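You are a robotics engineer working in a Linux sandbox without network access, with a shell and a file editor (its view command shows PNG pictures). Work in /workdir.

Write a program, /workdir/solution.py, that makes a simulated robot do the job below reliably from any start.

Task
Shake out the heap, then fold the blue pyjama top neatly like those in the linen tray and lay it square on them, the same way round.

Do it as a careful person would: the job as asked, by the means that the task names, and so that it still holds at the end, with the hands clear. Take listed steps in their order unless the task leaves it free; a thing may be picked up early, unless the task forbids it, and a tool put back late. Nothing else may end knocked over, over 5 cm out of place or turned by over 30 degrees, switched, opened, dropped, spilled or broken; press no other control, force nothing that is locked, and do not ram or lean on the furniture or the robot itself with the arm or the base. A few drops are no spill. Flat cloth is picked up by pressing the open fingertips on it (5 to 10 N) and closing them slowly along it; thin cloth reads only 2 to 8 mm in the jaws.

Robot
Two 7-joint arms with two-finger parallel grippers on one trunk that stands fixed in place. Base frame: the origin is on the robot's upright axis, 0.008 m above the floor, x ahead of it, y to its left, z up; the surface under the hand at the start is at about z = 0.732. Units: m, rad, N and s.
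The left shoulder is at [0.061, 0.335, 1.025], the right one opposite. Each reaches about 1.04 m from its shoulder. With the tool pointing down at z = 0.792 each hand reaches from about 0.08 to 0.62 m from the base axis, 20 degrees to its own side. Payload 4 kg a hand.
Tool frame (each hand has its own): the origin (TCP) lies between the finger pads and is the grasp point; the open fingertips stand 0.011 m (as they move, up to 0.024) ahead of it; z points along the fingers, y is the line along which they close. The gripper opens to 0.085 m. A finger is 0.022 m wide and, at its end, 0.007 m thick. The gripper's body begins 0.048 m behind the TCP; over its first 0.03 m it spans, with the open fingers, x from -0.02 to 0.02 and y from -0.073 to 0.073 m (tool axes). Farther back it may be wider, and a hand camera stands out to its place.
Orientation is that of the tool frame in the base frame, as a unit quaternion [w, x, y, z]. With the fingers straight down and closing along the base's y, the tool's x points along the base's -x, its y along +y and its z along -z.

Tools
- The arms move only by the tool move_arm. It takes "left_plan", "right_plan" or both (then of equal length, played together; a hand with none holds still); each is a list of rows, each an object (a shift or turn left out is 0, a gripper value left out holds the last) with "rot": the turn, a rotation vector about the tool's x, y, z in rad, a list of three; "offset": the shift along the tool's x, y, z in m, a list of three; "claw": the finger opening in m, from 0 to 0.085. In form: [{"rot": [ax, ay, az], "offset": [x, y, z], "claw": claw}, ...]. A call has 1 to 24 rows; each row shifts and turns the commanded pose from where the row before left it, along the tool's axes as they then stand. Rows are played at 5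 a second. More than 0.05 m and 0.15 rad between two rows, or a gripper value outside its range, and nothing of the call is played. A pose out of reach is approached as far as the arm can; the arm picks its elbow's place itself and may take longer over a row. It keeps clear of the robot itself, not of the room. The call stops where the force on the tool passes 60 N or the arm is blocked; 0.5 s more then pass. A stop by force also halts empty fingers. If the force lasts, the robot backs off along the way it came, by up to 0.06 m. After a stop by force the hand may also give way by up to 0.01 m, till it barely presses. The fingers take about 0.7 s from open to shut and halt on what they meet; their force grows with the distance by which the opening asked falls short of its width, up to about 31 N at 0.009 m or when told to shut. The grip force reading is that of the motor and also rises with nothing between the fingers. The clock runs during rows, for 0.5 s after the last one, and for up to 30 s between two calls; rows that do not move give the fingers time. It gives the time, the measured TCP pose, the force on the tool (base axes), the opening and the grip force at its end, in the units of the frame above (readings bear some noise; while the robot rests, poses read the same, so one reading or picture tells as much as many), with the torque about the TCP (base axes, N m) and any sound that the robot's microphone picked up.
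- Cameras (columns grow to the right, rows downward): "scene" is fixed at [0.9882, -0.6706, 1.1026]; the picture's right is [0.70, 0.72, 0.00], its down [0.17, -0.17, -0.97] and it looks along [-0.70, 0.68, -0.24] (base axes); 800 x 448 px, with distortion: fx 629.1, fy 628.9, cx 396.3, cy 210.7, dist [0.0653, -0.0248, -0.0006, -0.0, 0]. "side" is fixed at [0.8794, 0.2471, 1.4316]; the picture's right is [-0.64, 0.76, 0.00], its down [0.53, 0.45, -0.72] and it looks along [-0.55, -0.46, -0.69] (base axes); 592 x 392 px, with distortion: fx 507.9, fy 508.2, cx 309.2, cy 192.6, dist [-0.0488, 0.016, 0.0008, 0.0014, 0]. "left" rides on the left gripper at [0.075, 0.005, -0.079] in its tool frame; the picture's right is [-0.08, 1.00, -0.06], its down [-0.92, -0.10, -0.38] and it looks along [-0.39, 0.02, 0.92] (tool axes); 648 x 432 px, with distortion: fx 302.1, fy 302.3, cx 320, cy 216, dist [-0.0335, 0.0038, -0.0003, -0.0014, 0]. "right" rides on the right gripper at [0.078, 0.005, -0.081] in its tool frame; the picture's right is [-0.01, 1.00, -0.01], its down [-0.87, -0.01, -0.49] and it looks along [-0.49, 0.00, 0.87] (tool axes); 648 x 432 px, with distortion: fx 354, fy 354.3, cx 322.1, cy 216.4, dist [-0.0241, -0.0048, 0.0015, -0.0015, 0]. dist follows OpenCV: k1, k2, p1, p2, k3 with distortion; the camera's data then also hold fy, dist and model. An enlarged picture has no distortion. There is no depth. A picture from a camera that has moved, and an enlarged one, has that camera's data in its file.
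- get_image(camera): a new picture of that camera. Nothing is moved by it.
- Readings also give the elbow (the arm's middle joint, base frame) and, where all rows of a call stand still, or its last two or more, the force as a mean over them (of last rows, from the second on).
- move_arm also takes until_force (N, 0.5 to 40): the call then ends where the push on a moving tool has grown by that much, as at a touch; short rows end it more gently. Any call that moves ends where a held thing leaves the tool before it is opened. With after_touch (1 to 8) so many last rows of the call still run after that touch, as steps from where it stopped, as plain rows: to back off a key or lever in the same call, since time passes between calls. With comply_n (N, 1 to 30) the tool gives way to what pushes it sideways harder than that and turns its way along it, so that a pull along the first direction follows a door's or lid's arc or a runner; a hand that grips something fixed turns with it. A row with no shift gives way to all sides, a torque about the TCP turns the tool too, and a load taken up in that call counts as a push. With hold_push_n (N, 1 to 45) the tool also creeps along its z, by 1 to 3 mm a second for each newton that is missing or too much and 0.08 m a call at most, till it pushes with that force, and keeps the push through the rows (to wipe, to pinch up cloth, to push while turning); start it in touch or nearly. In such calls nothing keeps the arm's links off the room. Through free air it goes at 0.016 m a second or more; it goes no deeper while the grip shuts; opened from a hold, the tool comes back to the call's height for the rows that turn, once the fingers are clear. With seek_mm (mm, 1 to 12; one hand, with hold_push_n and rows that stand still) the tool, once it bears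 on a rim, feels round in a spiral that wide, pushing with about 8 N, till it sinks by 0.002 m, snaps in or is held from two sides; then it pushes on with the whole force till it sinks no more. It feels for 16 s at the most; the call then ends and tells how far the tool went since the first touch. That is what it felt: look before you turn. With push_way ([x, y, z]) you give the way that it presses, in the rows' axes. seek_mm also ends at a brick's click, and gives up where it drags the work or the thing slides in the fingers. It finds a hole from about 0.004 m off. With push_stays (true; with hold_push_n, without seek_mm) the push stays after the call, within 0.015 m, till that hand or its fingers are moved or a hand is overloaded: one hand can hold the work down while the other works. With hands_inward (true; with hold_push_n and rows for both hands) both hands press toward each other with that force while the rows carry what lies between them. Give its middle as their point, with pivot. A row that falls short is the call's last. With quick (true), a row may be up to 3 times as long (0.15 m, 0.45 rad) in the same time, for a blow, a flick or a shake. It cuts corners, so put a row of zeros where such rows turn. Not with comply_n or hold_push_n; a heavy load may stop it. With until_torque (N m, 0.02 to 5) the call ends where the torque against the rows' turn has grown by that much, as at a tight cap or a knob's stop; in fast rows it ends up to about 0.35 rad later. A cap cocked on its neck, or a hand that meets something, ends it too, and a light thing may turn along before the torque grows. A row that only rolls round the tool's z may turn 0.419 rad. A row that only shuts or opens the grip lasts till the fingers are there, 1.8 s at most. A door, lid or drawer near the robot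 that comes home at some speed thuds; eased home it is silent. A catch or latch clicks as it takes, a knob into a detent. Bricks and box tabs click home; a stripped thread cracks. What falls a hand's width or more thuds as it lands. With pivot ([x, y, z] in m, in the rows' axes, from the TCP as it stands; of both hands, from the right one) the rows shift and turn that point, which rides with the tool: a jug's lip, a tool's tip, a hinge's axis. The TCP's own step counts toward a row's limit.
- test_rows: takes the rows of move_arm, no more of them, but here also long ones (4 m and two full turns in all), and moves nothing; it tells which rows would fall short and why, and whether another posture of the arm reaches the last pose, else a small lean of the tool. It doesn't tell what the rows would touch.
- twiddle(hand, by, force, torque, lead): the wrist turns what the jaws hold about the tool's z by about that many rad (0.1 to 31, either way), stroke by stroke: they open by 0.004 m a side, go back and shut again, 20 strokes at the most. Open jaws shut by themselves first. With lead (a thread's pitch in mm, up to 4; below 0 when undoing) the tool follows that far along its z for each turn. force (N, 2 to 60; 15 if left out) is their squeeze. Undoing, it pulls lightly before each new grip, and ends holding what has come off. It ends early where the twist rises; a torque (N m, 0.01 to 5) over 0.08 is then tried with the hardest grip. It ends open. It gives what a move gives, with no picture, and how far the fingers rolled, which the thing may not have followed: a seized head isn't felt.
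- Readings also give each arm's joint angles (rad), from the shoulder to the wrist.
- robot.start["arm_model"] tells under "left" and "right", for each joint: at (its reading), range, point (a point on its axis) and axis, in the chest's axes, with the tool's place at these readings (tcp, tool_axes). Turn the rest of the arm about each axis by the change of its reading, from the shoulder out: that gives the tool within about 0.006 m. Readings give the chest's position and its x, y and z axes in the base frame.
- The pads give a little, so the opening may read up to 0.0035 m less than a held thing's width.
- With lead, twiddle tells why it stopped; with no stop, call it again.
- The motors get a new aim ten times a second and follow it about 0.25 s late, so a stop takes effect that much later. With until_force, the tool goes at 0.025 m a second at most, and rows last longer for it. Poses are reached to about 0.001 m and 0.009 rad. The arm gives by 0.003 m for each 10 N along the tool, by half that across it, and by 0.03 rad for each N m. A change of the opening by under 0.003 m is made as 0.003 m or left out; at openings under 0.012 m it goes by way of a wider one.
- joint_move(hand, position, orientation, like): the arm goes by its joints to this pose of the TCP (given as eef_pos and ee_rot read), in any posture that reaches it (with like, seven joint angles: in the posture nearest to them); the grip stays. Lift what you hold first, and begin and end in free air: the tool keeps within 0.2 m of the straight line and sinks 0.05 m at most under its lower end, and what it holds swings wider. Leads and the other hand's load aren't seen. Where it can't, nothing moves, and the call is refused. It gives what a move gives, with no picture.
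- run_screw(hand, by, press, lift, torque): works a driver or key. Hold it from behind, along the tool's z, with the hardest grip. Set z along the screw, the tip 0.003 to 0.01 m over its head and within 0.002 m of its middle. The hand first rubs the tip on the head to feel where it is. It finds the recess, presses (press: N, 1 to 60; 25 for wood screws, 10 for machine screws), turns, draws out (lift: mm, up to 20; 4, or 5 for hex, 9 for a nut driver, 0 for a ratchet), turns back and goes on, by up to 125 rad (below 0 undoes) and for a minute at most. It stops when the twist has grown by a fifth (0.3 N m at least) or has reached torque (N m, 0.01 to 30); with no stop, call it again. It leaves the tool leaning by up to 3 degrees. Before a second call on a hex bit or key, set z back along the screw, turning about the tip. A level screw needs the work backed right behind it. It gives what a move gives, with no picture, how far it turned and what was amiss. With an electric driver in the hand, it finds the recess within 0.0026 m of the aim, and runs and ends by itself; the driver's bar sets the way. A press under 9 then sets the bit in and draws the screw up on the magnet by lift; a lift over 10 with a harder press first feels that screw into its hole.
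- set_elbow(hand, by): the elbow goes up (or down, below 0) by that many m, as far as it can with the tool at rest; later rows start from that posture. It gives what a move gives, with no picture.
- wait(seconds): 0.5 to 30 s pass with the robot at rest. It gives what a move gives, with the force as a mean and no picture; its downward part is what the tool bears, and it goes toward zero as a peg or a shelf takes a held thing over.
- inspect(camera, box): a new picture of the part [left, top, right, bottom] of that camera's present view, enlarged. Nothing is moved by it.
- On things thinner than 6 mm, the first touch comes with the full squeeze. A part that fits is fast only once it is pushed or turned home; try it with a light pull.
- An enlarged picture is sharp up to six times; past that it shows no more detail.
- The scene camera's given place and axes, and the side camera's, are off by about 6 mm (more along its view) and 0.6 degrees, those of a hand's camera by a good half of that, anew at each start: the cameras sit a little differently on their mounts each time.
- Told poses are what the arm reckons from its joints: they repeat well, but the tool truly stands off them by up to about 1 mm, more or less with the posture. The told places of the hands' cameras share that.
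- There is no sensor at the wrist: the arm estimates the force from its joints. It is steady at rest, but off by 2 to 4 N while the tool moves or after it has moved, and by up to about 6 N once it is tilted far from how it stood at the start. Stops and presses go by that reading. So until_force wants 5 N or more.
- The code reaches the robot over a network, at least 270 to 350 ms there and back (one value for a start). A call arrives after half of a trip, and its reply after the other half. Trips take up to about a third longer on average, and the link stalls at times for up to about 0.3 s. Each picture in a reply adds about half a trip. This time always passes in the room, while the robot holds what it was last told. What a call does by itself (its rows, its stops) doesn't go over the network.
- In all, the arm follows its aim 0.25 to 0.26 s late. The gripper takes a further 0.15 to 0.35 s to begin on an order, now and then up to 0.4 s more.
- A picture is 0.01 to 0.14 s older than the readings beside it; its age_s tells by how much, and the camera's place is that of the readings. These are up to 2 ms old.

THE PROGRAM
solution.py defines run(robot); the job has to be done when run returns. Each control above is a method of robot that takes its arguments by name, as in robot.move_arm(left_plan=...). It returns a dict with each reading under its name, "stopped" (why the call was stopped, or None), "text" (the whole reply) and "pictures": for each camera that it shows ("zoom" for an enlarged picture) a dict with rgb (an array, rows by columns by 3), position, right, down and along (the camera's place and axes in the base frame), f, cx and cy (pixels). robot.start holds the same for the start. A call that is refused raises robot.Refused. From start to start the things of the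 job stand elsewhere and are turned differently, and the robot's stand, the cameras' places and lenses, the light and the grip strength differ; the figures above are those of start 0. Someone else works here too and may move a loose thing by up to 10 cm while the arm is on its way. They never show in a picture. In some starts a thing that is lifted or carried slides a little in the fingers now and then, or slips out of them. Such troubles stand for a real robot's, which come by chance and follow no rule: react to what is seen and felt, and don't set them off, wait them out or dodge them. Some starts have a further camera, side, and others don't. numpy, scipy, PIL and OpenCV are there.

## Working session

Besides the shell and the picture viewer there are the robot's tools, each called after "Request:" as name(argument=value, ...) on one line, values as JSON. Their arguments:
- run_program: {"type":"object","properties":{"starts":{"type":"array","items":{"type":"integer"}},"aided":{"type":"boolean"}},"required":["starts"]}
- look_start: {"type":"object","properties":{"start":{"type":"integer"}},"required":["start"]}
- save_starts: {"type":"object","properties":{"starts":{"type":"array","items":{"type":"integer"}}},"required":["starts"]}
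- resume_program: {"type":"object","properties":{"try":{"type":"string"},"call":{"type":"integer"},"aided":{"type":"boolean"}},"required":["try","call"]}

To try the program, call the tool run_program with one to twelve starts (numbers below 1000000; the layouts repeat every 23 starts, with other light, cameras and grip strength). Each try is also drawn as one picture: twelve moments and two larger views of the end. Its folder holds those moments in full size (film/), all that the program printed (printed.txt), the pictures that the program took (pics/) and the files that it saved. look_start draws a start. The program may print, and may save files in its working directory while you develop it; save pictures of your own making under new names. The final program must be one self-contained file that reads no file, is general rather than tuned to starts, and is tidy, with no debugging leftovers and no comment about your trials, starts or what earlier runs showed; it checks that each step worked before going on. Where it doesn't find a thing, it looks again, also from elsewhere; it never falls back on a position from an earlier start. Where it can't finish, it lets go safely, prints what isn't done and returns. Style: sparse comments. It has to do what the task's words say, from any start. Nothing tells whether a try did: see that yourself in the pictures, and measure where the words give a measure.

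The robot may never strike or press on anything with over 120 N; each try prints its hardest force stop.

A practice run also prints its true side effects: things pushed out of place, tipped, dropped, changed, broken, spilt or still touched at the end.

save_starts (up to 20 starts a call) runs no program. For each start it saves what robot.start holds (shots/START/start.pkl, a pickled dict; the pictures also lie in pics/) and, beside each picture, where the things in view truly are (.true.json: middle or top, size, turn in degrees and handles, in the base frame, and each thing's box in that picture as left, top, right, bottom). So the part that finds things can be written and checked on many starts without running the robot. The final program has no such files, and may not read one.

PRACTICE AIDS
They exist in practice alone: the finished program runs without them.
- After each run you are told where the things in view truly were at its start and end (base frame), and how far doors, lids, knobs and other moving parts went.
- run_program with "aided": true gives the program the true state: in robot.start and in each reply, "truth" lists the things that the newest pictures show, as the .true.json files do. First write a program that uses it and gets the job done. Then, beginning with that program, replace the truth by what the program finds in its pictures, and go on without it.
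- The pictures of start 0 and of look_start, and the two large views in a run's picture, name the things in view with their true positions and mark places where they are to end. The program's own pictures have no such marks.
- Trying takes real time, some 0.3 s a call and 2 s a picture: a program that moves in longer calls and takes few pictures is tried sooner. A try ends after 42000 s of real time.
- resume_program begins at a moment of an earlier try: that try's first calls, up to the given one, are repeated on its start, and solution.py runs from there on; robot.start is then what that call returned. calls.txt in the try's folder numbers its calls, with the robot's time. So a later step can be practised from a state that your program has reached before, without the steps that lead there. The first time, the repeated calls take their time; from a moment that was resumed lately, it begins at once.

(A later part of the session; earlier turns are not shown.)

Request:
run_program(starts=[0,1,2,3,4,5,6,7,8,9,10,11], aided=true)

```text
start 0: the program ran to its end; ended at 186 s after 65 calls; force stops 0; side effects: none; picture: runs/006_start0/film.png
truly, at the start (base frame, m): blue pyjama top middle [0.64, -0.132, 0.763], its own corners (two of the hem, then the upper outer ends) [[0.722, -0.093, 0.733], [0.621, -0.112, 0.733], [0.549, -0.107, 0.733], [0.67, -0.189, 0.733]], the middle of its top edge [0.547, -0.151, 0.738], 19% lying open; folded green pyjama top middle [0.614, -0.355, 0.768], turned -100.0 degrees; folded pink pyjama top middle [0.611, -0.369, 0.747], turned -102.0 degrees; linen tray middle [0.612, -0.36, 0.737], turned -101.0 degrees
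truly, at the end (base frame, m): blue pyjama top middle [0.521, 0.062, 0.738], its own corners (two of the hem, then the upper outer ends) [[0.607, 0.013, 0.744], [0.422, -0.181, 0.736], [0.671, -0.091, 0.734], [0.47, 0.293, 0.765]], the middle of its top edge [0.632, 0.163, 0.733], 54% lying open
real 2630

start 1: the program ran to its end; ended at 181 s after 61 calls; force stops 0; side effects: none; picture: runs/006_start1/film.png
truly, at the start (base frame, m): blue pyjama top middle [0.591, -0.058, 0.773], its own corners (two of the hem, then the upper outer ends) [[0.508, -0.096, 0.744], [0.53, -0.057, 0.744], [0.557, 0.04, 0.748], [0.648, -0.113, 0.745]], the middle of its top edge [0.619, 0.013, 0.759], 22% lying open; folded green pyjama top middle [0.601, -0.392, 0.779], turned -112.0 degrees; folded pink pyjama top middle [0.596, -0.396, 0.758], turned -115.0 degrees; linen tray middle [0.598, -0.396, 0.748], turned -114.0 degrees
truly, at the end (base frame, m): blue pyjama top middle [0.545, 0.071, 0.749], its own corners (two of the hem, then the upper outer ends) [[0.496, 0.298, 0.744], [0.523, 0.171, 0.749], [0.454, -0.153, 0.755], [0.78, 0.125, 0.75]], the middle of its top edge [0.638, -0.078, 0.746], 71% lying open
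real 2518

start 2: the program ran to its end; ended at 199 s after 66 calls; force stops 0; side effects: none; picture: runs/006_start2/film.png
truly, at the start (base frame, m): blue pyjama top middle [0.649, -0.071, 0.767], its own corners (two of the hem, then the upper outer ends) [[0.652, -0.124, 0.738], [0.636, -0.078, 0.739], [0.651, 0.036, 0.74], [0.734, -0.121, 0.738]], the middle of its top edge [0.613, -0.029, 0.769], 20% lying open; folded green pyjama top middle [0.619, -0.458, 0.773], turned -101.0 degrees; folded pink pyjama top middle [0.616, -0.472, 0.752], turned -103.0 degrees; wash tub middle [0.774, 0.263, 0.782], turned -102.0 degrees; linen tray middle [0.617, -0.463, 0.742], turned -102.0 degrees
truly, at the end (base frame, m): blue pyjama top middle [0.762, -0.057, 0.748], its own corners (two of the hem, then the upper outer ends) [[0.648, 0.119, 0.741], [0.843, 0.165, 0.739], [0.723, -0.065, 0.747], [0.629, -0.195, 0.748]], the middle of its top edge [0.857, -0.21, 0.763], 59% lying open
real 2481

start 3: the program ran to its end; ended at 187 s after 62 calls; force stops 0; side effects: none; picture: runs/006_start3/film.png
truly, at the start (base frame, m): blue pyjama top middle [0.63, -0.088, 0.774], its own corners (two of the hem, then the upper outer ends) [[0.634, -0.141, 0.744], [0.621, -0.09, 0.744], [0.647, 0.022, 0.75], [0.704, -0.124, 0.743]], the middle of its top edge [0.595, -0.059, 0.788], 19% lying open; folded green pyjama top middle [0.635, -0.352, 0.778], turned -94.0 degrees; folded pink pyjama top middle [0.633, -0.362, 0.757], turned -97.0 degrees; linen tray middle [0.633, -0.357, 0.748], turned -96.0 degrees
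truly, at the end (base frame, m): blue pyjama top middle [0.736, 0.027, 0.748], its own corners (two of the hem, then the upper outer ends) [[0.538, -0.152, 0.744], [0.527, 0.151, 0.755], [0.838, 0.261, 0.754], [0.828, -0.204, 0.759]], the middle of its top edge [0.766, 0.043, 0.748], 75% lying open
real 2448

start 4: the program ran to its end; ended at 193 s after 65 calls; force stops 0; side effects: none; picture: runs/006_start4/film.png
truly, at the start (base frame, m): blue pyjama top middle [0.589, -0.024, 0.767], its own corners (two of the hem, then the upper outer ends) [[0.644, 0.014, 0.74], [0.575, -0.023, 0.74], [0.522, -0.119, 0.74], [0.468, -0.039, 0.745]], the middle of its top edge [0.604, -0.049, 0.784], 21% lying open; folded green pyjama top middle [0.608, -0.401, 0.775], turned -88.0 degrees; folded pink pyjama top middle [0.609, -0.408, 0.754], turned -90.0 degrees
truly, at the end (base frame, m): blue pyjama top middle [0.539, -0.012, 0.747], its own corners (two of the hem, then the upper outer ends) [[0.72, -0.165, 0.752], [0.696, 0.115, 0.747], [0.478, 0.215, 0.74], [0.471, -0.251, 0.756]], the middle of its top edge [0.559, -0.017, 0.746], 62% lying open
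real 2548

start 5: the program ran to its end; ended at 181 s after 61 calls; force stops 0; side effects: none; picture: runs/006_start5/film.png
truly, at the start (base frame, m): blue pyjama top middle [0.625, -0.078, 0.774], its own corners (two of the hem, then the upper outer ends) [[0.719, -0.053, 0.751], [0.628, -0.063, 0.751], [0.476, -0.03, 0.75], [0.7, -0.138, 0.75]], the middle of its top edge [0.53, -0.063, 0.755], 25% lying open; folded green pyjama top middle [0.676, -0.424, 0.785], turned -65.0 degrees; folded pink pyjama top middle [0.679, -0.433, 0.764], turned -68.0 degrees; linen tray middle [0.677, -0.429, 0.755], turned -67.0 degrees; wash tub middle [0.771, 0.28, 0.794], turned -72.0 degrees
truly, at the end (base frame, m): blue pyjama top middle [0.52, -0.056, 0.756], its own corners (two of the hem, then the upper outer ends) [[0.45, 0.199, 0.751], [0.612, -0.02, 0.757], [0.455, -0.273, 0.76], [0.691, 0.07, 0.758]], the middle of its top edge [0.606, -0.17, 0.751], 54% lying open
real 2471

start 6: the program ran to its end; ended at 187 s after 66 calls; force stops 0; side effects: none; picture: runs/006_start6/film.png
truly, at the start (base frame, m): blue pyjama top middle [0.644, -0.067, 0.757], its own corners (two of the hem, then the upper outer ends) [[0.588, -0.1, 0.732], [0.65, -0.102, 0.732], [0.727, -0.142, 0.741], [0.62, -0.011, 0.732]], the middle of its top edge [0.748, -0.123, 0.736], 19% lying open; folded green pyjama top middle [0.664, -0.447, 0.767], turned -93.0 degrees; wash tub middle [0.786, 0.307, 0.776], turned -88.0 degrees; folded pink pyjama top middle [0.662, -0.458, 0.746], turned -96.0 degrees; linen tray middle [0.663, -0.452, 0.736], turned -94.0 degrees
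truly, at the end (base frame, m): blue pyjama top middle [0.768, 0.018, 0.739], its own corners (two of the hem, then the upper outer ends) [[0.604, -0.179, 0.747], [0.86, -0.187, 0.764], [0.905, 0.132, 0.753], [0.588, 0.153, 0.741]], the middle of its top edge [0.84, 0.184, 0.732], 72% lying open
real 2642

start 7: the program ran to its end; ended at 190 s after 61 calls; force stops 0; side effects: none; picture: runs/006_start7/film.png
truly, at the start (base frame, m): blue pyjama top middle [0.603, -0.003, 0.78], its own corners (two of the hem, then the upper outer ends) [[0.588, 0.056, 0.749], [0.609, 0.018, 0.75], [0.638, -0.035, 0.749], [0.489, -0.003, 0.749]], the middle of its top edge [0.64, -0.055, 0.767], 20% lying open; folded green pyjama top middle [0.645, -0.318, 0.784], turned -78.0 degrees; folded pink pyjama top middle [0.648, -0.322, 0.763], turned -80.0 degrees; linen tray middle [0.645, -0.323, 0.754], turned -79.0 degrees
truly, at the end (base frame, m): blue pyjama top middle [0.748, 0.077, 0.755], its own corners (two of the hem, then the upper outer ends) [[0.838, 0.305, 0.75], [0.622, 0.261, 0.751], [0.557, -0.03, 0.758], [0.762, -0.021, 0.753]], the middle of its top edge [0.809, -0.101, 0.75], 68% lying open
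real 2434

start 8: the program ran to its end; ended at 188 s after 70 calls; force stops 0; side effects: none; picture: runs/006_start8/film.png
truly, at the start (base frame, m): blue pyjama top middle [0.607, -0.061, 0.758], its own corners (two of the hem, then the upper outer ends) [[0.616, 0.003, 0.732], [0.6, -0.072, 0.756], [0.555, 0.029, 0.732], [0.681, -0.171, 0.732]], the middle of its top edge [0.513, -0.033, 0.732], 21% lying open; folded green pyjama top middle [0.563, -0.381, 0.767], turned -101.0 degrees; folded pink pyjama top middle [0.559, -0.395, 0.746], turned -103.0 degrees; linen tray middle [0.561, -0.385, 0.736], turned -102.0 degrees; wash tub middle [0.806, 0.237, 0.776], turned -106.0 degrees
truly, at the end (base frame, m): blue pyjama top middle [0.527, 0.023, 0.737], its own corners (two of the hem, then the upper outer ends) [[0.697, -0.132, 0.741], [0.737, 0.155, 0.74], [0.471, 0.251, 0.745], [0.446, -0.194, 0.745]], the middle of its top edge [0.523, 0.032, 0.737], 67% lying open
real 2453

start 9: the program ran to its end; ended at 184 s after 64 calls; force stops 0; side effects: none; picture: runs/006_start9/film.png
truly, at the start (base frame, m): blue pyjama top middle [0.631, -0.132, 0.771], its own corners (two of the hem, then the upper outer ends) [[0.7, -0.181, 0.74], [0.673, -0.129, 0.739], [0.619, -0.02, 0.739], [0.614, -0.217, 0.739]], the middle of its top edge [0.621, -0.182, 0.74], 22% lying open; folded green pyjama top middle [0.584, -0.491, 0.774], turned -68.0 degrees; folded pink pyjama top middle [0.585, -0.503, 0.753], turned -71.0 degrees; linen tray middle [0.584, -0.496, 0.743], turned -69.0 degrees
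truly, at the end (base frame, m): blue pyjama top middle [0.54, -0.054, 0.743], its own corners (two of the hem, then the upper outer ends) [[0.706, -0.222, 0.749], [0.76, 0.07, 0.741], [0.483, 0.193, 0.751], [0.442, -0.268, 0.757]], the middle of its top edge [0.542, -0.04, 0.744], 67% lying open
real 2766

start 10: the program ran to its end; ended at 212 s after 69 calls; force stops 0; side effects: none; picture: runs/006_start10/film.png
truly, at the start (base frame, m): blue pyjama top middle [0.609, -0.024, 0.777], its own corners (two of the hem, then the upper outer ends) [[0.57, -0.015, 0.748], [0.643, -0.002, 0.748], [0.679, -0.015, 0.751], [0.59, 0.066, 0.748]], the middle of its top edge [0.692, -0.022, 0.765], 20% lying open
truly, at the end (base frame, m): blue pyjama top middle [0.762, -0.036, 0.755], its own corners (two of the hem, then the upper outer ends) [[0.599, -0.202, 0.754], [0.541, 0.105, 0.756], [0.81, 0.194, 0.768], [0.838, -0.196, 0.784]], the middle of its top edge [0.77, -0.05, 0.753], 65% lying open
real 2981

start 11: the program ran to its end; ended at 203 s after 69 calls; force stops 0; side effects: none; picture: runs/006_start11/film.png
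truly, at the start (base frame, m): blue pyjama top middle [0.636, -0.103, 0.768], its own corners (two of the hem, then the upper outer ends) [[0.636, -0.046, 0.736], [0.65, -0.088, 0.736], [0.647, -0.184, 0.736], [0.546, -0.061, 0.736]], the middle of its top edge [0.663, -0.158, 0.752], 20% lying open; wash tub middle [0.85, 0.208, 0.78], turned -100.0 degrees; folded green pyjama top middle [0.575, -0.434, 0.771], turned -76.0 degrees; folded pink pyjama top middle [0.577, -0.439, 0.75], turned -79.0 degrees
truly, at the end (base frame, m): blue pyjama top middle [0.739, 0.073, 0.744], its own corners (two of the hem, then the upper outer ends) [[0.535, -0.02, 0.749], [0.526, 0.111, 0.737], [0.86, 0.14, 0.736], [0.846, -0.143, 0.742]], the middle of its top edge [0.756, 0.095, 0.736], 51% lying open
real 2857
```

```bash
cd /workdir; for s in 0 1 2 3 4 5 6 7 8 9 10 11; do echo "$s: $(grep -E '>> (truth|span|MISS)|Stuck:|Error|Refused' runs/006_start$s/log.txt | awk '{if($2=="truth") printf "%s ", $NF; else if($2=="span") printf "(%.2f) ",$3; else printf "%s ", $0}')"; done; awk '/truth/{f=1} f' runs/006_start1/log.txt | grep -v -E "get_image|truth" | sed 's/ ey[^|]*//g' | cut -c1-220
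```

```text
0: 0.19 0.29 0.34 (0.43) 0.72 (0.49) 0.54 
1: 0.22 0.33 0.37 (0.37) 0.58 (0.40) 0.71 
2: 0.2 0.38 0.39 (0.43) 0.47 (0.39) 0.59 
3: 0.19 0.36 0.33 (0.46) 0.58 (0.46) 0.75 
4: 0.21 0.4 0.39 (0.44) 0.65 (0.45) 0.62 
5: 0.25 0.4 0.44 (0.42) 0.67 (0.48) 0.54 
6: 0.19 0.2 0.34 (0.35) 0.38 (0.29) 0.72 
7: 0.2 0.33 0.34 (0.42) 0.54 (0.35) 0.68 
8: 0.21 0.35 (0.45) 0.6 (0.45) 0.64 (0.44) 0.67 
9: 0.22 0.36 (0.42) 0.62 (0.46) 0.66 (0.44) 0.67 
10: 0.2 0.36 (0.38) 0.65 (0.49) 0.58 (0.36) 0.65 
11: 0.2 0.21 (0.29) 0.56 (0.36) 0.63 (0.27) 0.51 
#26 [125s] t=69.9 move_arm left_plan=7 right_plan=7 quick=True | L [0.52  0.302 1.242] F[ 1.9 -1.1 -1.3] w85.2| R [0.644 0.007 0.776] F[-0.8 -0.9  0. ] w45.2
#27 [390s] t=77.9 move_arm right_plan=7 hold_push_n=7 push_way=[-0.1736481776667567, 0.0, 0.9848077530112234] | R [0.647 0.007 0.772] F[ 1.1 -1.2  7.1] w6.8
#28 [500s] t=83.5 move_arm right_plan=18 quick=True | R [0.763 0.142 1.321] F[ 1.   0.6 -0.8] w6.0
#29 [593s] t=87.8 move_arm right_plan=16 | R [ 0.468 -0.142  0.785] F[ 0.6  0.3 -0.5] w5.6
#30 [635s] t=91.7 move_arm left_plan=7 right_plan=7 quick=True | L [0.482 0.184 1.262] F[ 1.4 -1.1 -0.8] w85.2| R [ 0.47  -0.096  1.23 ] F[ 2.8  0.  -1.1] w85.2
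#33 [671s] t=96.6 move_arm left_plan=8 right_plan=8 quick=True | L [0.734 0.039 0.776] F[-0.2 -0.6 -0.7] w45.2| R [ 0.498 -0.4    1.242] F[ 1.7  0.5 -0.7] w85.2
#34 [878s] t=104.6 move_arm left_plan=7 hold_push_n=7 push_way=[-0.20791169081755143, 0.0, 0.9781476007328275] | L [0.735 0.037 0.77 ] F[-1.3 -1.8  7.4] w8.0
#35 [1004s] t=110.0 move_arm left_plan=18 quick=True | L [ 0.735 -0.133  1.322] F[ 2.4  0.3 -2.1] w6.8
#36 [1100s] t=114.5 move_arm left_plan=18 | L [0.513 0.256 0.784] F[1.4 0.2 0.4] w6.8
#37 [1149s] t=117.7 move_arm left_plan=7 right_plan=7 quick=True | L [0.484 0.181 1.261] F[ 1.6 -0.2 -0.9] w85.2| R [ 0.47  -0.096  1.233] F[ 2.4 -0.2 -1.8] w85.2
#40 [1165s] t=121.8 move_arm left_plan=7 right_plan=7 quick=True | L [0.484 0.267 0.775] F[ 0.4 -0.9  1. ] w45.2| R [ 0.72  -0.021  0.776] F[ 0.9  0.4 -0.7] w45.2
#41 [1445s] t=130.0 move_arm left_plan=7 right_plan=7 hold_push_n=7 push_way=[-0.17364817766684354, 0.0, 0.9848077530117157] | L [0.487 0.265 0.772] F[ 1.6 -3.5  7.2] w8.4| R [ 0.721 -0.017  0.772] F[-1.4  1.   7.3] w8.0
#42 [1541s] t=133.1 move_arm left_plan=9 right_plan=9 quick=True | L [0.637 0.238 1.259] F[ 1.7 -1.7  0.1] w6.8| R [ 0.632 -0.132  1.259] F[ 0.4  0.5 -1.4] w6.8
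#43 [1588s] t=135.3 move_arm left_plan=7 right_plan=7 until_force=5 | L [0.638 0.237 1.26 ] F[ 1.1 -4.2 -1.1] w7.2| R [ 0.631 -0.151  1.26 ] F[ 1.7  3.1 -1.7] w6.8
      !! stopped in row 2 (right hand): the force on the tool changed by as much as was asked; the commanded pose now lies on the row's line, as far along as the tool got
   >> span 0.3674276340456529
#46 [1721s] t=140.9 move_arm left_plan=13 right_plan=13 quick=True | L [0.862 0.239 1.207] F[ 1.4 -3.1 -0.4] w6.8| R [ 0.854 -0.138  1.208] F[ 0.7  2.  -0.3] w6.4
#47 [1820s] t=145.0 move_arm left_plan=15 right_plan=15 | L [0.455 0.246 0.783] F[ 1.9 -2.2 -0.9] w6.8| R [ 0.45  -0.126  0.782] F[ 2.2  1.  -0.7] w6.4
#48 [1865s] t=148.3 move_arm left_plan=7 right_plan=7 quick=True | L [0.484 0.185 1.261] F[ 1.8 -2.  -0.6] w85.2| R [ 0.472 -0.096  1.231] F[ 1.4 -0.2 -2.3] w85.2
#51 [1878s] t=152.2 move_arm left_plan=7 right_plan=7 quick=True | L [0.45  0.252 0.776] F[ 0.6 -1.2 -0.5] w45.2| R [ 0.703 -0.019  0.777] F[1.4 0.1 1.1] w45.2
#52 [2101s] t=160.7 move_arm left_plan=7 right_plan=7 hold_push_n=7 push_way=[-0.17364817766684354, 0.0, 0.9848077530117157] | L [0.451 0.25  0.77 ] F[ 0.6 -2.1  7.2] w5.6| R [ 0.704 -0.017  0.77 ] F[1.  1.1 6.5] w5.6
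#53 [2184s] t=163.7 move_arm left_plan=9 right_plan=9 quick=True | L [0.639 0.239 1.259] F[ 0.9 -1.9 -1.3] w5.6| R [ 0.63  -0.133  1.257] F[ 1.8 -0.2 -1.3] w5.2
#54 [2264s] t=167.0 move_arm left_plan=7 right_plan=7 until_force=5 | L [0.639 0.242 1.261] F[ 0.7 -4.6 -1.3] w5.6| R [ 0.629 -0.18   1.26 ] F[ 1.9  3.3 -0.7] w5.6
      !! stopped in row 4 (right hand): the force on the tool changed by as much as was asked; the commanded pose now lies on the row's line, as far along as the tool got
   >> span 0.4008670371799239
#57 [2385s] t=172.6 move_arm left_plan=13 right_plan=13 quick=True | L [0.862 0.255 1.208] F[ 1.3 -2.  -1.4] w5.6| R [ 0.854 -0.155  1.207] F[ 1.5  2.2 -1. ] w5.2
#58 [2471s] t=176.4 move_arm left_plan=15 right_plan=15 | L [0.453 0.261 0.786] F[ 0.4 -2.9 -0.5] w5.6| R [ 0.447 -0.144  0.784] F[ 0.8  1.4 -0.7] w5.2
#59 [2515s] t=180.0 move_arm left_plan=7 right_plan=7 quick=True | L [0.483 0.184 1.261] F[ 0.5 -0.9 -0.2] w84.8| R [ 0.47  -0.098  1.232] F[ 3.   0.2 -1.3] w85.2
```

```bash
cd /workdir; ls; ls dev; wc -l dev/*.py; cat dev/a_motion.py
```

```text
dev
pics
runs
shots
solution.py
start0
view
a_motion.py
b_view.py
c_room.py
cams.py
d_hands.py
e1.py
e2.py
e3.py
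e4.py
e5.py
kin0.py
lib0.py
mock.py
mont.py
sh.py
t1.py
t2.py
t3.py
t4.py
t5.py
vis0.py
z_dev.py
  200 dev/a_motion.py
  114 dev/b_view.py
  205 dev/c_room.py
   13 dev/cams.py
  170 dev/d_hands.py
   16 dev/e1.py
   29 dev/e2.py
   31 dev/e3.py
   17 dev/e4.py
   38 dev/e5.py
   36 dev/kin0.py
   57 dev/lib0.py
   36 dev/mock.py
   20 dev/mont.py
   18 dev/sh.py
   18 dev/t1.py
   12 dev/t2.py
   21 dev/t3.py
   23 dev/t4.py
   20 dev/t5.py
   21 dev/vis0.py
   39 dev/z_dev.py
 1154 total
"""Shake out the blue pyjama top, fold it like those in the linen tray and lay it on them."""
from collections import namedtuple

import cv2
import numpy as np
from scipy import ndimage, optimize, spatial
from scipy.spatial.transform import Rotation

HANDS = ("left", "right")
OTHER = {"left": "right", "right": "left"}
SIDE = {"left": 1, "right": -1}
UP = np.array([0.0, 0.0, 1.0])
OPEN = 0.085
TIP = 0.024
HELD = 0.0008
UPPER_ARM, FOREARM, WRIST = 0.421, 0.314, 0.31
TABLE_Z = 0.738
TUB_HEIGHT = 0.09

To = namedtuple("To", "pos rot claw", defaults=(None, None, None))


class Stuck(Exception):
    """A step that cannot be done."""


def unit(v):
    return np.asarray(v, float) / (np.linalg.norm(v) + 1e-12)


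def dist(a, b):
    return float(np.linalg.norm(np.subtract(a, b)))


def at(xy, z):
    return np.array([xy[0], xy[1], z], float)


def way(degrees):
    return np.array([np.cos(np.radians(degrees)), np.sin(np.radians(degrees))])


def heading(v):
    return float(np.degrees(np.arctan2(v[1], v[0])))


def wrap(degrees, period=360):
    return (degrees + period / 2) % period - period / 2


def turn(v):
    return cv2.Rodrigues(np.asarray(v, float))[0]


def rotvec(rot):
    return Rotation.from_matrix(rot).as_rotvec()


def aim(head, tilt, spin=0.0):
    """Tool axes: fingers tilted from straight down toward the heading, camera on that side."""
    h, t, s = np.radians([head, tilt, spin])
    return turn([0, 0, h]) @ turn([0, -t, 0]) @ np.diag([1.0, -1, -1]) @ turn([0, 0, s])


class Arm:
    def __init__(self, start, hand):
        model = start["arm_model"][hand]
        axes, chest = np.array(start["chest axes"]), np.array(start["chest position"])
        self.zero = np.array(model["at"])
        self.low, self.high = np.array(model["range"]).T
        self.points = np.array(model["point"]) @ axes + chest
        self.axes = np.array([unit(a) for a in model["axis"]]) @ axes
        self.tcp = np.array(model["tcp"]) @ axes + chest
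        self.tool = (np.array(model["tool_axes"]) @ axes).T

    def forward(self, q):
        rot, shift, points, axes = np.eye(3), np.zeros(3), [], []
        for point, axis, angle in zip(self.points, self.axes, q - self.zero):
            points.append(rot @ point + shift)
            axes.append(rot @ axis)
            rot = rot @ turn(axis * angle)
            shift = points[-1] - rot @ point
        return rot @ self.tcp + shift, rot @ self.tool, np.array(points), np.array(axes)

    def solve(self, q, pos, rot, rounds=30):
        """The joints nearest to q for a pose, and by how much they miss it."""
        q = np.array(q, float)
        for _ in range(rounds):
            p, r, points, axes = self.forward(q)
            miss = np.r_[pos - p, rotvec(rot @ r.T)]
            if np.abs(miss).max() < 1e-3:
                break
            jac = np.vstack([np.cross(axes, p - points).T, axes.T])
            dq = jac.T @ np.linalg.solve(jac @ jac.T + 1e-4 * np.eye(6), miss)
            q = np.clip(q + dq * min(1, 0.3 / np.abs(dq).max()), self.low, self.high)
        return q, np.abs(miss).max()


class Body:
    """Both arms, moved by poses in the base frame."""

    def __init__(self, robot):
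        self.robot = robot
        self.state = robot.start
        self.arms = {hand: Arm(robot.start, hand) for hand in HANDS}
        self.wall_gap = lambda points: np.ones(len(points))
        self.tightest = ""

    def pos(self, hand):
        return np.array(self.state[hand + "_eef_pos"], float)

    def rot(self, hand):
        return Rotation.from_quat(np.roll(self.state[hand + "_ee_rot"], -1)).as_matrix()

    def width(self, hand):
        return self.state[hand + "_width"]

    def force(self, hand):
        return np.array(self.state[hand + "_contact_force"], float)

    def joints(self, hand):
        return np.array(self.state[hand + "_joint angles"], float)

    def call(self, name, **arguments):
        reply = getattr(self.robot, name)(**arguments)
        self.state = {**self.state, **reply}
        return reply

    def rows(self, legs):
        """Cut legs, each {hand: To, "step": m a row, "rows": at least}, into poses a row apart."""
        pose = {hand: To(self.pos(hand), self.rot(hand)) for hand in HANDS}
        path = [pose]
        for leg in legs:
            step, count, moves = leg.get("step", 0.048), leg.get("rows", 1), {}
            for hand in HANDS:
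                to, now = leg.get(hand, To()), path[-1][hand]
                shift = np.zeros(3) if to.pos is None else to.pos - now.pos
                twist = np.zeros(3) if to.rot is None else rotvec(now.rot.T @ to.rot)
                size = max(np.linalg.norm(shift) / step, np.linalg.norm(twist) / max(3 * step, 0.1))
                count = max(count, int(np.ceil(size)))
                moves[hand] = now, shift, twist, to.claw
            for part in np.arange(1, count + 1) / count:
                path.append({hand: To(now.pos + part * shift, now.rot @ turn(part * twist), claw)
                             for hand, (now, shift, twist, claw) in moves.items()})
        return path

    def strain(self, *legs):
        """How near legs come to joint ends, the wall or the other arm: 0 is easy, 1 is too near."""
        q = {hand: self.joints(hand) for hand in HANDS}
        worst = 0.0, ""
        for pose in self.rows(legs)[1:]:
            spines = []
            for hand, arm in self.arms.items():
                pos, rot, _ = pose[hand]
                q[hand], miss = arm.solve(q[hand], pos, rot, 8)
                joints = arm.forward(q[hand])[2]
                spine = np.vstack([np.linspace(joints[3], joints[5], 6),
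                                   np.linspace(joints[5], pos - 0.07 * rot[:, 2], 6),
                                   pos + rot @ [0.06, 0, -0.1]])
                spines.append(spine)
                spare = np.minimum(q[hand] - arm.low, arm.high - q[hand]).min()
                worst = max(worst, ((miss - 0.001) / 0.003, f"the {hand} arm's reach"),
                            (0.9 - spare / 0.2, f"the {hand} arm's joints"),
                            ((0.12 - self.wall_gap(spine).min()) / 0.05, "the wall"))
            worst = max(worst, ((0.16 - spatial.distance.cdist(*spines).min()) / 0.06, "the other arm"))
            if worst[0] >= 1:
                break
        self.tightest = worst[1]
        return worst[0]

    def go(self, *legs, **options):
        """Play legs; False if the arms were stopped."""
        if self.strain(*legs) >= 1:
            raise Stuck(f"a move is barred by {self.tightest}")
        hands = [hand for hand in HANDS if any(hand in leg for leg in legs)]
        path = self.rows(legs)
        plans = {hand: [] for hand in hands}
        for before, after in zip(path, path[1:]):
            for hand in hands:
                a, b = before[hand], after[hand]
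                row = {"offset": (a.rot.T @ (b.pos - a.pos)).tolist(), "rot": rotvec(a.rot.T @ b.rot).round(7).tolist()}
                plans[hand].append(row if b.claw is None else {**row, "claw": float(b.claw)})
        if any(leg.get("step", 0) > 0.048 for leg in legs):
            options["quick"] = True
        for first in range(0, len(path) - 1, 24):
            part = {hand + "_plan": plans[hand][first:first + 24] for hand in hands}
            if self.call("move_arm", **part, **options)["stopped"]:
                return False
        return True

    def unwind(self, hand, pos, rot):
        """Go to a pose with the elbow up and the wrist in the middle of its range."""
        arm = self.arms[hand]
        wrist = pos - 0.31 * rot[:, 2] - arm.points[1]
        swing = -SIDE[hand] * np.radians(heading(wrist))
        like, _ = arm.solve([swing, 0.3, 0, 1.2, 0, 1.2, 0], pos, rot)
        if dist(pos, self.pos(hand)) < 0.01 and np.abs(like - self.joints(hand)).max() < 0.35:
            return
        quat = np.roll(Rotation.from_matrix(rot).as_quat(), 1)
        self.call("joint_move", hand=hand, position=pos.tolist(), orientation=quat.tolist(), like=like.tolist())
```

```bash
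cd /workdir; cat dev/b_view.py dev/c_room.py
```

```text
def disc(radius):
    return cv2.getStructuringElement(cv2.MORPH_ELLIPSE, (2 * radius + 1, 2 * radius + 1))


def morph(mask, operation, radius):
    return cv2.morphologyEx(mask.astype(np.uint8), operation, disc(radius)) > 0


def largest(mask):
    labels, count = ndimage.label(mask)
    return labels == 1 + np.argmax(np.bincount(labels.ravel())[1:]) if count else mask


CELL = 0.002
GRID = np.stack(np.meshgrid(np.arange(1.32, 0.26, -CELL), np.arange(0.68, -0.8, -CELL), indexing="ij"), -1)


def cells(points):
    """Column and row of base-frame points in the top-down grid."""
    return ((GRID[0, 0] - np.asarray(points)[..., :2]) / CELL)[..., ::-1]


def sample(layer, points):
    return ndimage.map_coordinates(layer, np.moveaxis(cells(points), -1, 0)[::-1], order=1, mode="nearest")


def filled(*polygons):
    mask = np.zeros(GRID.shape[:2], np.uint8)
    for polygon in polygons:
        cv2.fillPoly(mask, [np.round(cells(polygon) * 8).astype(np.int32)], 1, shift=3)
    return mask > 0


def depth_in(mask):
    """Distance to the mask's outline, below 0 outside."""
    inner, outer = (cv2.distanceTransform(m.astype(np.uint8), cv2.DIST_L2, 5) for m in (mask, ~mask))
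    return np.where(mask, inner - 0.5, 0.5 - outer) * CELL


def outline(mask):
    ring = max(cv2.findContours(mask.astype(np.uint8), cv2.RETR_EXTERNAL, cv2.CHAIN_APPROX_NONE)[0], key=len)
    return GRID[ring[:, 0, 1], ring[:, 0, 0]]


class Frame:
    """A place and heading on the table; its axes point ahead and to the left."""

    def __init__(self, origin, head):
        self.origin, self.head = np.array(origin[:2], float), head
        self.axes = np.array([way(head), way(head + 90)])

    def out(self, points):
        return self.origin + np.asarray(points, float) @ self.axes

    def into(self, points):
        return (np.asarray(points, float)[..., :2] - self.origin) @ self.axes.T


def box_round(points, head):
    """Middle frame and size of the box round points at a heading."""
    frame = Frame(points.mean(axis=0), head)
    low, high = np.percentile(frame.into(points), [0.1, 99.9], axis=0)
    return Frame(frame.out((low + high) / 2), head), high - low


class View:
    """A picture with its camera. Tints are log(B/G) and log(G/R), less those of the table top."""

    def __init__(self, picture, table_tint=(0.0, 0.0)):
        self.rgb = np.asarray(picture["rgb"])
        self.origin = np.array(picture["position"], float)
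        self.axes = np.array([picture[name] for name in ("right", "down", "along")], float)
        self.lens = np.array([[picture["f"], 0, picture["cx"]],
                              [0, picture.get("fy", picture["f"]), picture["cy"]], [0, 0, 1]], float)
        self.warp = np.array(picture.get("dist", np.zeros(5)), float)
        smooth = cv2.GaussianBlur(self.rgb.astype(np.float32), (0, 0), 0.9)
        logs = np.log(smooth + 6)
        self.tint = np.dstack([logs[..., 2] - logs[..., 1], logs[..., 1] - logs[..., 0]]) - np.float32(table_tint)
        self.light = smooth.max(axis=2)

    def pixels(self, points):
        local = (np.asarray(points, float) - self.origin) @ self.axes.T
        x, y = (local[..., i] / np.maximum(local[..., 2], 1e-4) for i in (0, 1))
        k1, k2, p1, p2 = self.warp[:4]
        r2 = x * x + y * y
        gain = 1 + k1 * r2 + k2 * r2 * r2
        bent = np.stack([x * gain + 2 * p1 * x * y + p2 * (r2 + 2 * x * x),
                         y * gain + 2 * p2 * x * y + p1 * (r2 + 2 * y * y)], -1)
        return np.where((r2 < 2.8)[..., None], bent * np.diag(self.lens)[:2] + self.lens[:2, 2], -1e4)

    def rays(self, pixels):
        flat = cv2.undistortPoints(np.array(pixels, float).reshape(-1, 1, 2), self.lens, self.warp)[:, 0]
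        return np.c_[flat, np.ones(len(flat))] @ self.axes

    def on_plane(self, pixels, point, normal=UP):
        rays = self.rays(pixels)
        return self.origin + rays * ((point - self.origin) @ normal / (rays @ normal))[:, None]

    def from_above(self, layer, z):
        """A layer of the picture on the top-down grid, as if all lay at height z."""
        where = self.pixels(np.dstack([GRID, np.full(GRID.shape[:2], z)])).astype(np.float32)
        flat = cv2.remap(layer.astype(np.float32), where, None, cv2.INTER_LINEAR)
        return flat > 0.5 if layer.dtype == bool else flat

    def table(self):
        return (np.hypot(self.tint[..., 0], self.tint[..., 1]) < 0.045) & (self.light > 45) & (self.light < 251)

    def blue(self):
        return (self.tint[..., 0] + 0.4 * self.tint[..., 1] > 0.13) & (self.light > 25)

    def yellow(self):
        return (self.tint[..., 0] + self.tint[..., 1] < -0.42) & (self.tint[..., 0] < -0.32) & (self.light > 70)


def meet(origins, rays):
    """The point nearest to several lines of sight."""
    across = [np.eye(3) - np.outer(unit(ray), unit(ray)) for ray in rays]
    return np.linalg.solve(sum(across), sum(a @ o for a, o in zip(across, origins)))


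def middle(mask):
    return np.argwhere(mask).mean(axis=0)[::-1]


Pile = namedtuple("Pile", "frame size top")


class Room(Body):
    """The table with its walls, the pile and the tub."""

    def __init__(self, robot):
        super().__init__(robot)
        self.z = TABLE_Z
        self.tints = {}
        self.mounts = {}
        for hand in HANDS:
            view = View(self.picture(hand))
            along = view.axes[2] @ self.rot(hand)
            self.mounts[hand] = ((view.origin - self.pos(hand)) @ self.rot(hand),
                                 np.degrees(np.arctan2(-along[0], along[2])))
        self.corner = self.depth = self.pile = self.tub_way = None

    def picture(self, hand):
        return self.robot.get_image(camera=hand)["pictures"][hand]

    def view(self, hand):
        picture = self.picture(hand)
        if hand not in self.tints:
            raw = View(picture)
            ahead = (np.abs(GRID - [0.8, -0.1]) < [0.33, 0.45]).all(axis=2) & (raw.from_above(raw.light, self.z) > 70)
            tints = raw.from_above(raw.tint, self.z)[ahead][::40]
            alike = spatial.distance.cdist(tints, tints) < 0.02
            self.tints[hand] = tints[alike[alike.sum(axis=1).argmax()]].mean(axis=0)
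        return View(picture, self.tints[hand])

    def eye(self, hand, place, lean=0.0, head=0.0):
        """The pose that puts a hand's camera at a place, looking down and a little ahead."""
        offset, pitch = self.mounts[hand]
        rot = aim(head, pitch + lean)
        return To(np.asarray(place, float) - rot @ offset, rot, OPEN)

    def survey(self):
        for hand, y in (("right", -0.25), ("left", 0.2)):
            self.unwind(hand, *self.eye(hand, [0.56, y, 1.45], 12)[:2])
        views = {hand: self.view(hand) for hand in HANDS}
        self.find_table(views)
        self.feel_table(views)
        self.find_table(views)
        return views

    def find_table(self, views):
        """The frame at the table's near corner by the side wall, and the table's depth."""
        top = np.any([view.from_above(view.table(), self.z) for view in views.values()], axis=0)
        points = GRID[largest(morph(top, cv2.MORPH_OPEN, 4))][::7]
        head = min(np.arange(-20, 20, 0.25), key=lambda h: np.ptp(np.percentile(points @ way(h), [1, 99])))
        frame, size = box_round(points, head)
        self.corner, self.depth = Frame(frame.out(size * [-0.5, 0.5]), head), size[0]
        self.wall_gap = lambda places: -self.corner.into(places)[:, 1]

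    def feel_table(self, views):
        """Touch a bare spot with shut fingertips for the table's height."""
        for _ in range(3):
            view = views["left"]
            room = depth_in(view.from_above(view.table(), self.z))
            spot = GRID.reshape(-1, 2)[np.argmax(np.minimum(room, 0.06) - 0.1 * np.linalg.norm(GRID - [0.52, 0.2], axis=2))]
            self.go({"left": To(at(spot, self.z + 0.16), aim(0, 0), 0.0), "step": 0.1},
                    {"left": To(at(spot, self.z + TIP + 0.04))})
            touched = not self.go({"left": To(at(spot, self.z + TIP - 0.03)), "step": 0.003}, until_force=7)
            level = self.pos("left")[2] - TIP
            self.go({"left": To(at(spot, self.z + 0.16))}, {"left": self.eye("left", [0.56, 0.2, 1.4], 12), "step": 0.1})
            views["left"] = self.view("left")
            if touched and abs(level - self.z) < 0.028:
                self.z = level
                return
        raise Stuck("the table top was not felt")

    def pile_print(self, view):
        """Masks of the print on the pile and of the garment that bears it, or None."""
        labels, count = ndimage.label(morph(view.yellow(), cv2.MORPH_OPEN, 1))
        sizes = np.bincount(labels.ravel())
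        for label in sorted(range(1, count + 1), key=lambda n: -sizes[n])[:6]:
            mark = ndimage.binary_fill_holes(labels == label)
            ring = morph(mark, cv2.MORPH_DILATE, 7) & ~morph(mark, cv2.MORPH_DILATE, 3)
            tint = np.median(view.tint[ring], axis=0)
            place = self.corner.into(view.on_plane(middle(mark), UP * self.z)[0])
            if sizes[label] < 150 or view.blue()[ring].mean() > 0.3 or place[0] < 0 or np.linalg.norm(tint) < 0.1:
                continue
            along, across = view.tint @ unit(tint), view.tint @ unit([-tint[1], tint[0]])
            cloth = (along > 0.55 * np.linalg.norm(tint)) & (np.abs(across) < 0.4 * along) & (view.light > 60)
            cloth = ndimage.binary_fill_holes(cloth | morph(mark, cv2.MORPH_DILATE, 3))
            return mark, largest(morph(cloth, cv2.MORPH_OPEN, 2))
        return None

    def find_pile(self, views):
        """Look at the pile from two places; its frame heads toward the collar."""
        guess = None if self.pile is None else self.pile.frame.origin
        for view in views:
            found = self.pile_print(view)
            if found:
                guess = view.on_plane(middle(found[1]), UP * (self.z + 0.04))[0, :2]
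        search = [[0.55, -0.45], [0.75, -0.3], [0.55, -0.7], [0.55, -0.1]]
        for _ in range(5):
            if guess is None and search:
                self.go({"right": self.eye("right", at(search.pop(0), 1.32), 8), "step": 0.1})
                view = self.view("right")
                found = self.pile_print(view)
                guess = view.on_plane(middle(found[1]), UP * (self.z + 0.04))[0, :2] if found else None
            if guess is None:
                continue
            sights = []
            for aside in (-0.1, 0.1):
                self.go({"right": self.eye("right", at(guess + [-0.085, aside], self.z + 0.45)), "step": 0.1})
                view = self.view("right")
                sights.append((view, self.pile_print(view)))
            guess = None
            if not all(found for _, found in sights):
                continue
            mark = meet([v.origin for v, _ in sights], [v.rays(middle(found[0]))[0] for v, found in sights])
            tops = [view.from_above(found[1], mark[2] - 0.005) for view, found in sights]
            top = tops[0] & tops[1]
            if top.sum() < 0.8 * (tops[0] | tops[1]).sum():
                guess = sights[1][0].on_plane(middle(sights[1][1][1]), UP * (self.z + 0.04))[0, :2]
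                continue
            points, inside = GRID[top], depth_in(top)
            centre, ring = points.mean(axis=0), outline(top)

            def lopsided(head):
                frame = Frame(centre, head)
                return np.abs(sample(inside, frame.out(frame.into(ring) * [1, -1]))).mean()

            head = min(heading(centre - mark[:2]) + np.arange(-30, 30, 0.5), key=lopsided)
            self.pile = Pile(*box_round(points, head), mark[2])
            return
        raise Stuck("the folded tops were not found")

    def tub_outline(self, view):
        """Pixels round the largest pale thing on the table that is not the tray, or None."""
        place = self.corner.into(GRID)
        pale = (view.tint[..., 1] < -0.05) & (view.light > 80) | (view.light > 251)
        mask = view.from_above(pale, self.z) & (place[..., 1] < -0.012)
        mask &= (place[..., 0] > 0.02) & (place[..., 0] < self.depth - 0.015)
        mask &= (np.abs(self.pile.frame.into(GRID)) > self.pile.size / 2 + 0.06).any(axis=2)
        mask = largest(morph(morph(mask, cv2.MORPH_CLOSE, 3), cv2.MORPH_OPEN, 10))
        if mask.sum() * CELL ** 2 < 0.03:
            return None
        ring = outline(mask)
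        return view.pixels(np.c_[ring, np.full(len(ring), self.z)])

    def find_tub(self, view):
        """Frame and size of the tub's rim, seen from right above it, or None."""
        for _ in range(3):
            pixels = self.tub_outline(view)
            if pixels is None:
                return None
            rim = view.on_plane(pixels, UP * (self.z + TUB_HEIGHT))[:, :2]
            head = min(self.corner.head + np.arange(-45, 45, 0.5), key=lambda h: box_round(rim, h)[1].prod())
            frame, size = box_round(rim, head)
            above = self.corner.into(frame.origin) + [-0.075, 0]
            above = self.corner.out([above[0], min(above[1], -0.15)])
            if dist(above, view.origin[:2]) < 0.04:
                break
            self.go({"left": self.eye("left", at(above, self.z + 0.55), 4), "step": 0.1})
            view = self.view("left")
        return frame, size

    def slide_tub(self, start, end):
        """Take the tub by its side wall and slide it from one grip pose to another."""
        self.go({"left": To(start.pos + 0.08 * UP, start.rot, 0.045), "step": 0.1})
        if not self.go({"left": start, "step": 0.01}, until_force=8):
            self.go({"left": To(start.pos + 0.08 * UP)})
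            return False
        self.go({"left": To(claw=0.012)}, {"left": To(claw=0.0)})
        held = self.width("left") > 0.0008
        if held:
            held = self.go({"left": To(end.pos + 0.002 * UP, end.rot), "step": 0.015}, until_force=20)
        self.go({"left": To(claw=0.04)}, {"left": To(self.pos("left") + 0.08 * UP - at(self.corner.axes[0], 0) * 0.015)})
        return held

    def clear_tub(self, view):
        """Slide the tub to the back of the table, to make room for spreading the top."""
        found = self.find_tub(view)
        if found is None:
            return
        frame, size = found
        print("tub", frame.origin, frame.head, size)
        grip = [0.075 - size[0] / 2, 0.004 - size[1] / 2]
        z = self.z + TUB_HEIGHT - 0.015
        start = To(at(frame.out(grip), z), aim(frame.head, 45))
        aside = min(self.corner.into(frame.origin)[1], -size[1] / 2 - 0.045)
        for back in np.arange(self.depth - size[0] / 2 - 0.025, self.corner.into(frame.origin)[0], -0.01):
            parked = Frame(self.corner.out([back, aside]), self.corner.head)
            end = To(at(parked.out(grip), z), aim(parked.head, 45))
            if self.strain({"left": start}, {"left": end}, {"left": To(end.pos + [0.01, 0, 0.08])}) < 0.7:
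                print("park", parked.origin)
                if self.slide_tub(start, end):
                    self.tub_way = end, start
                return
```

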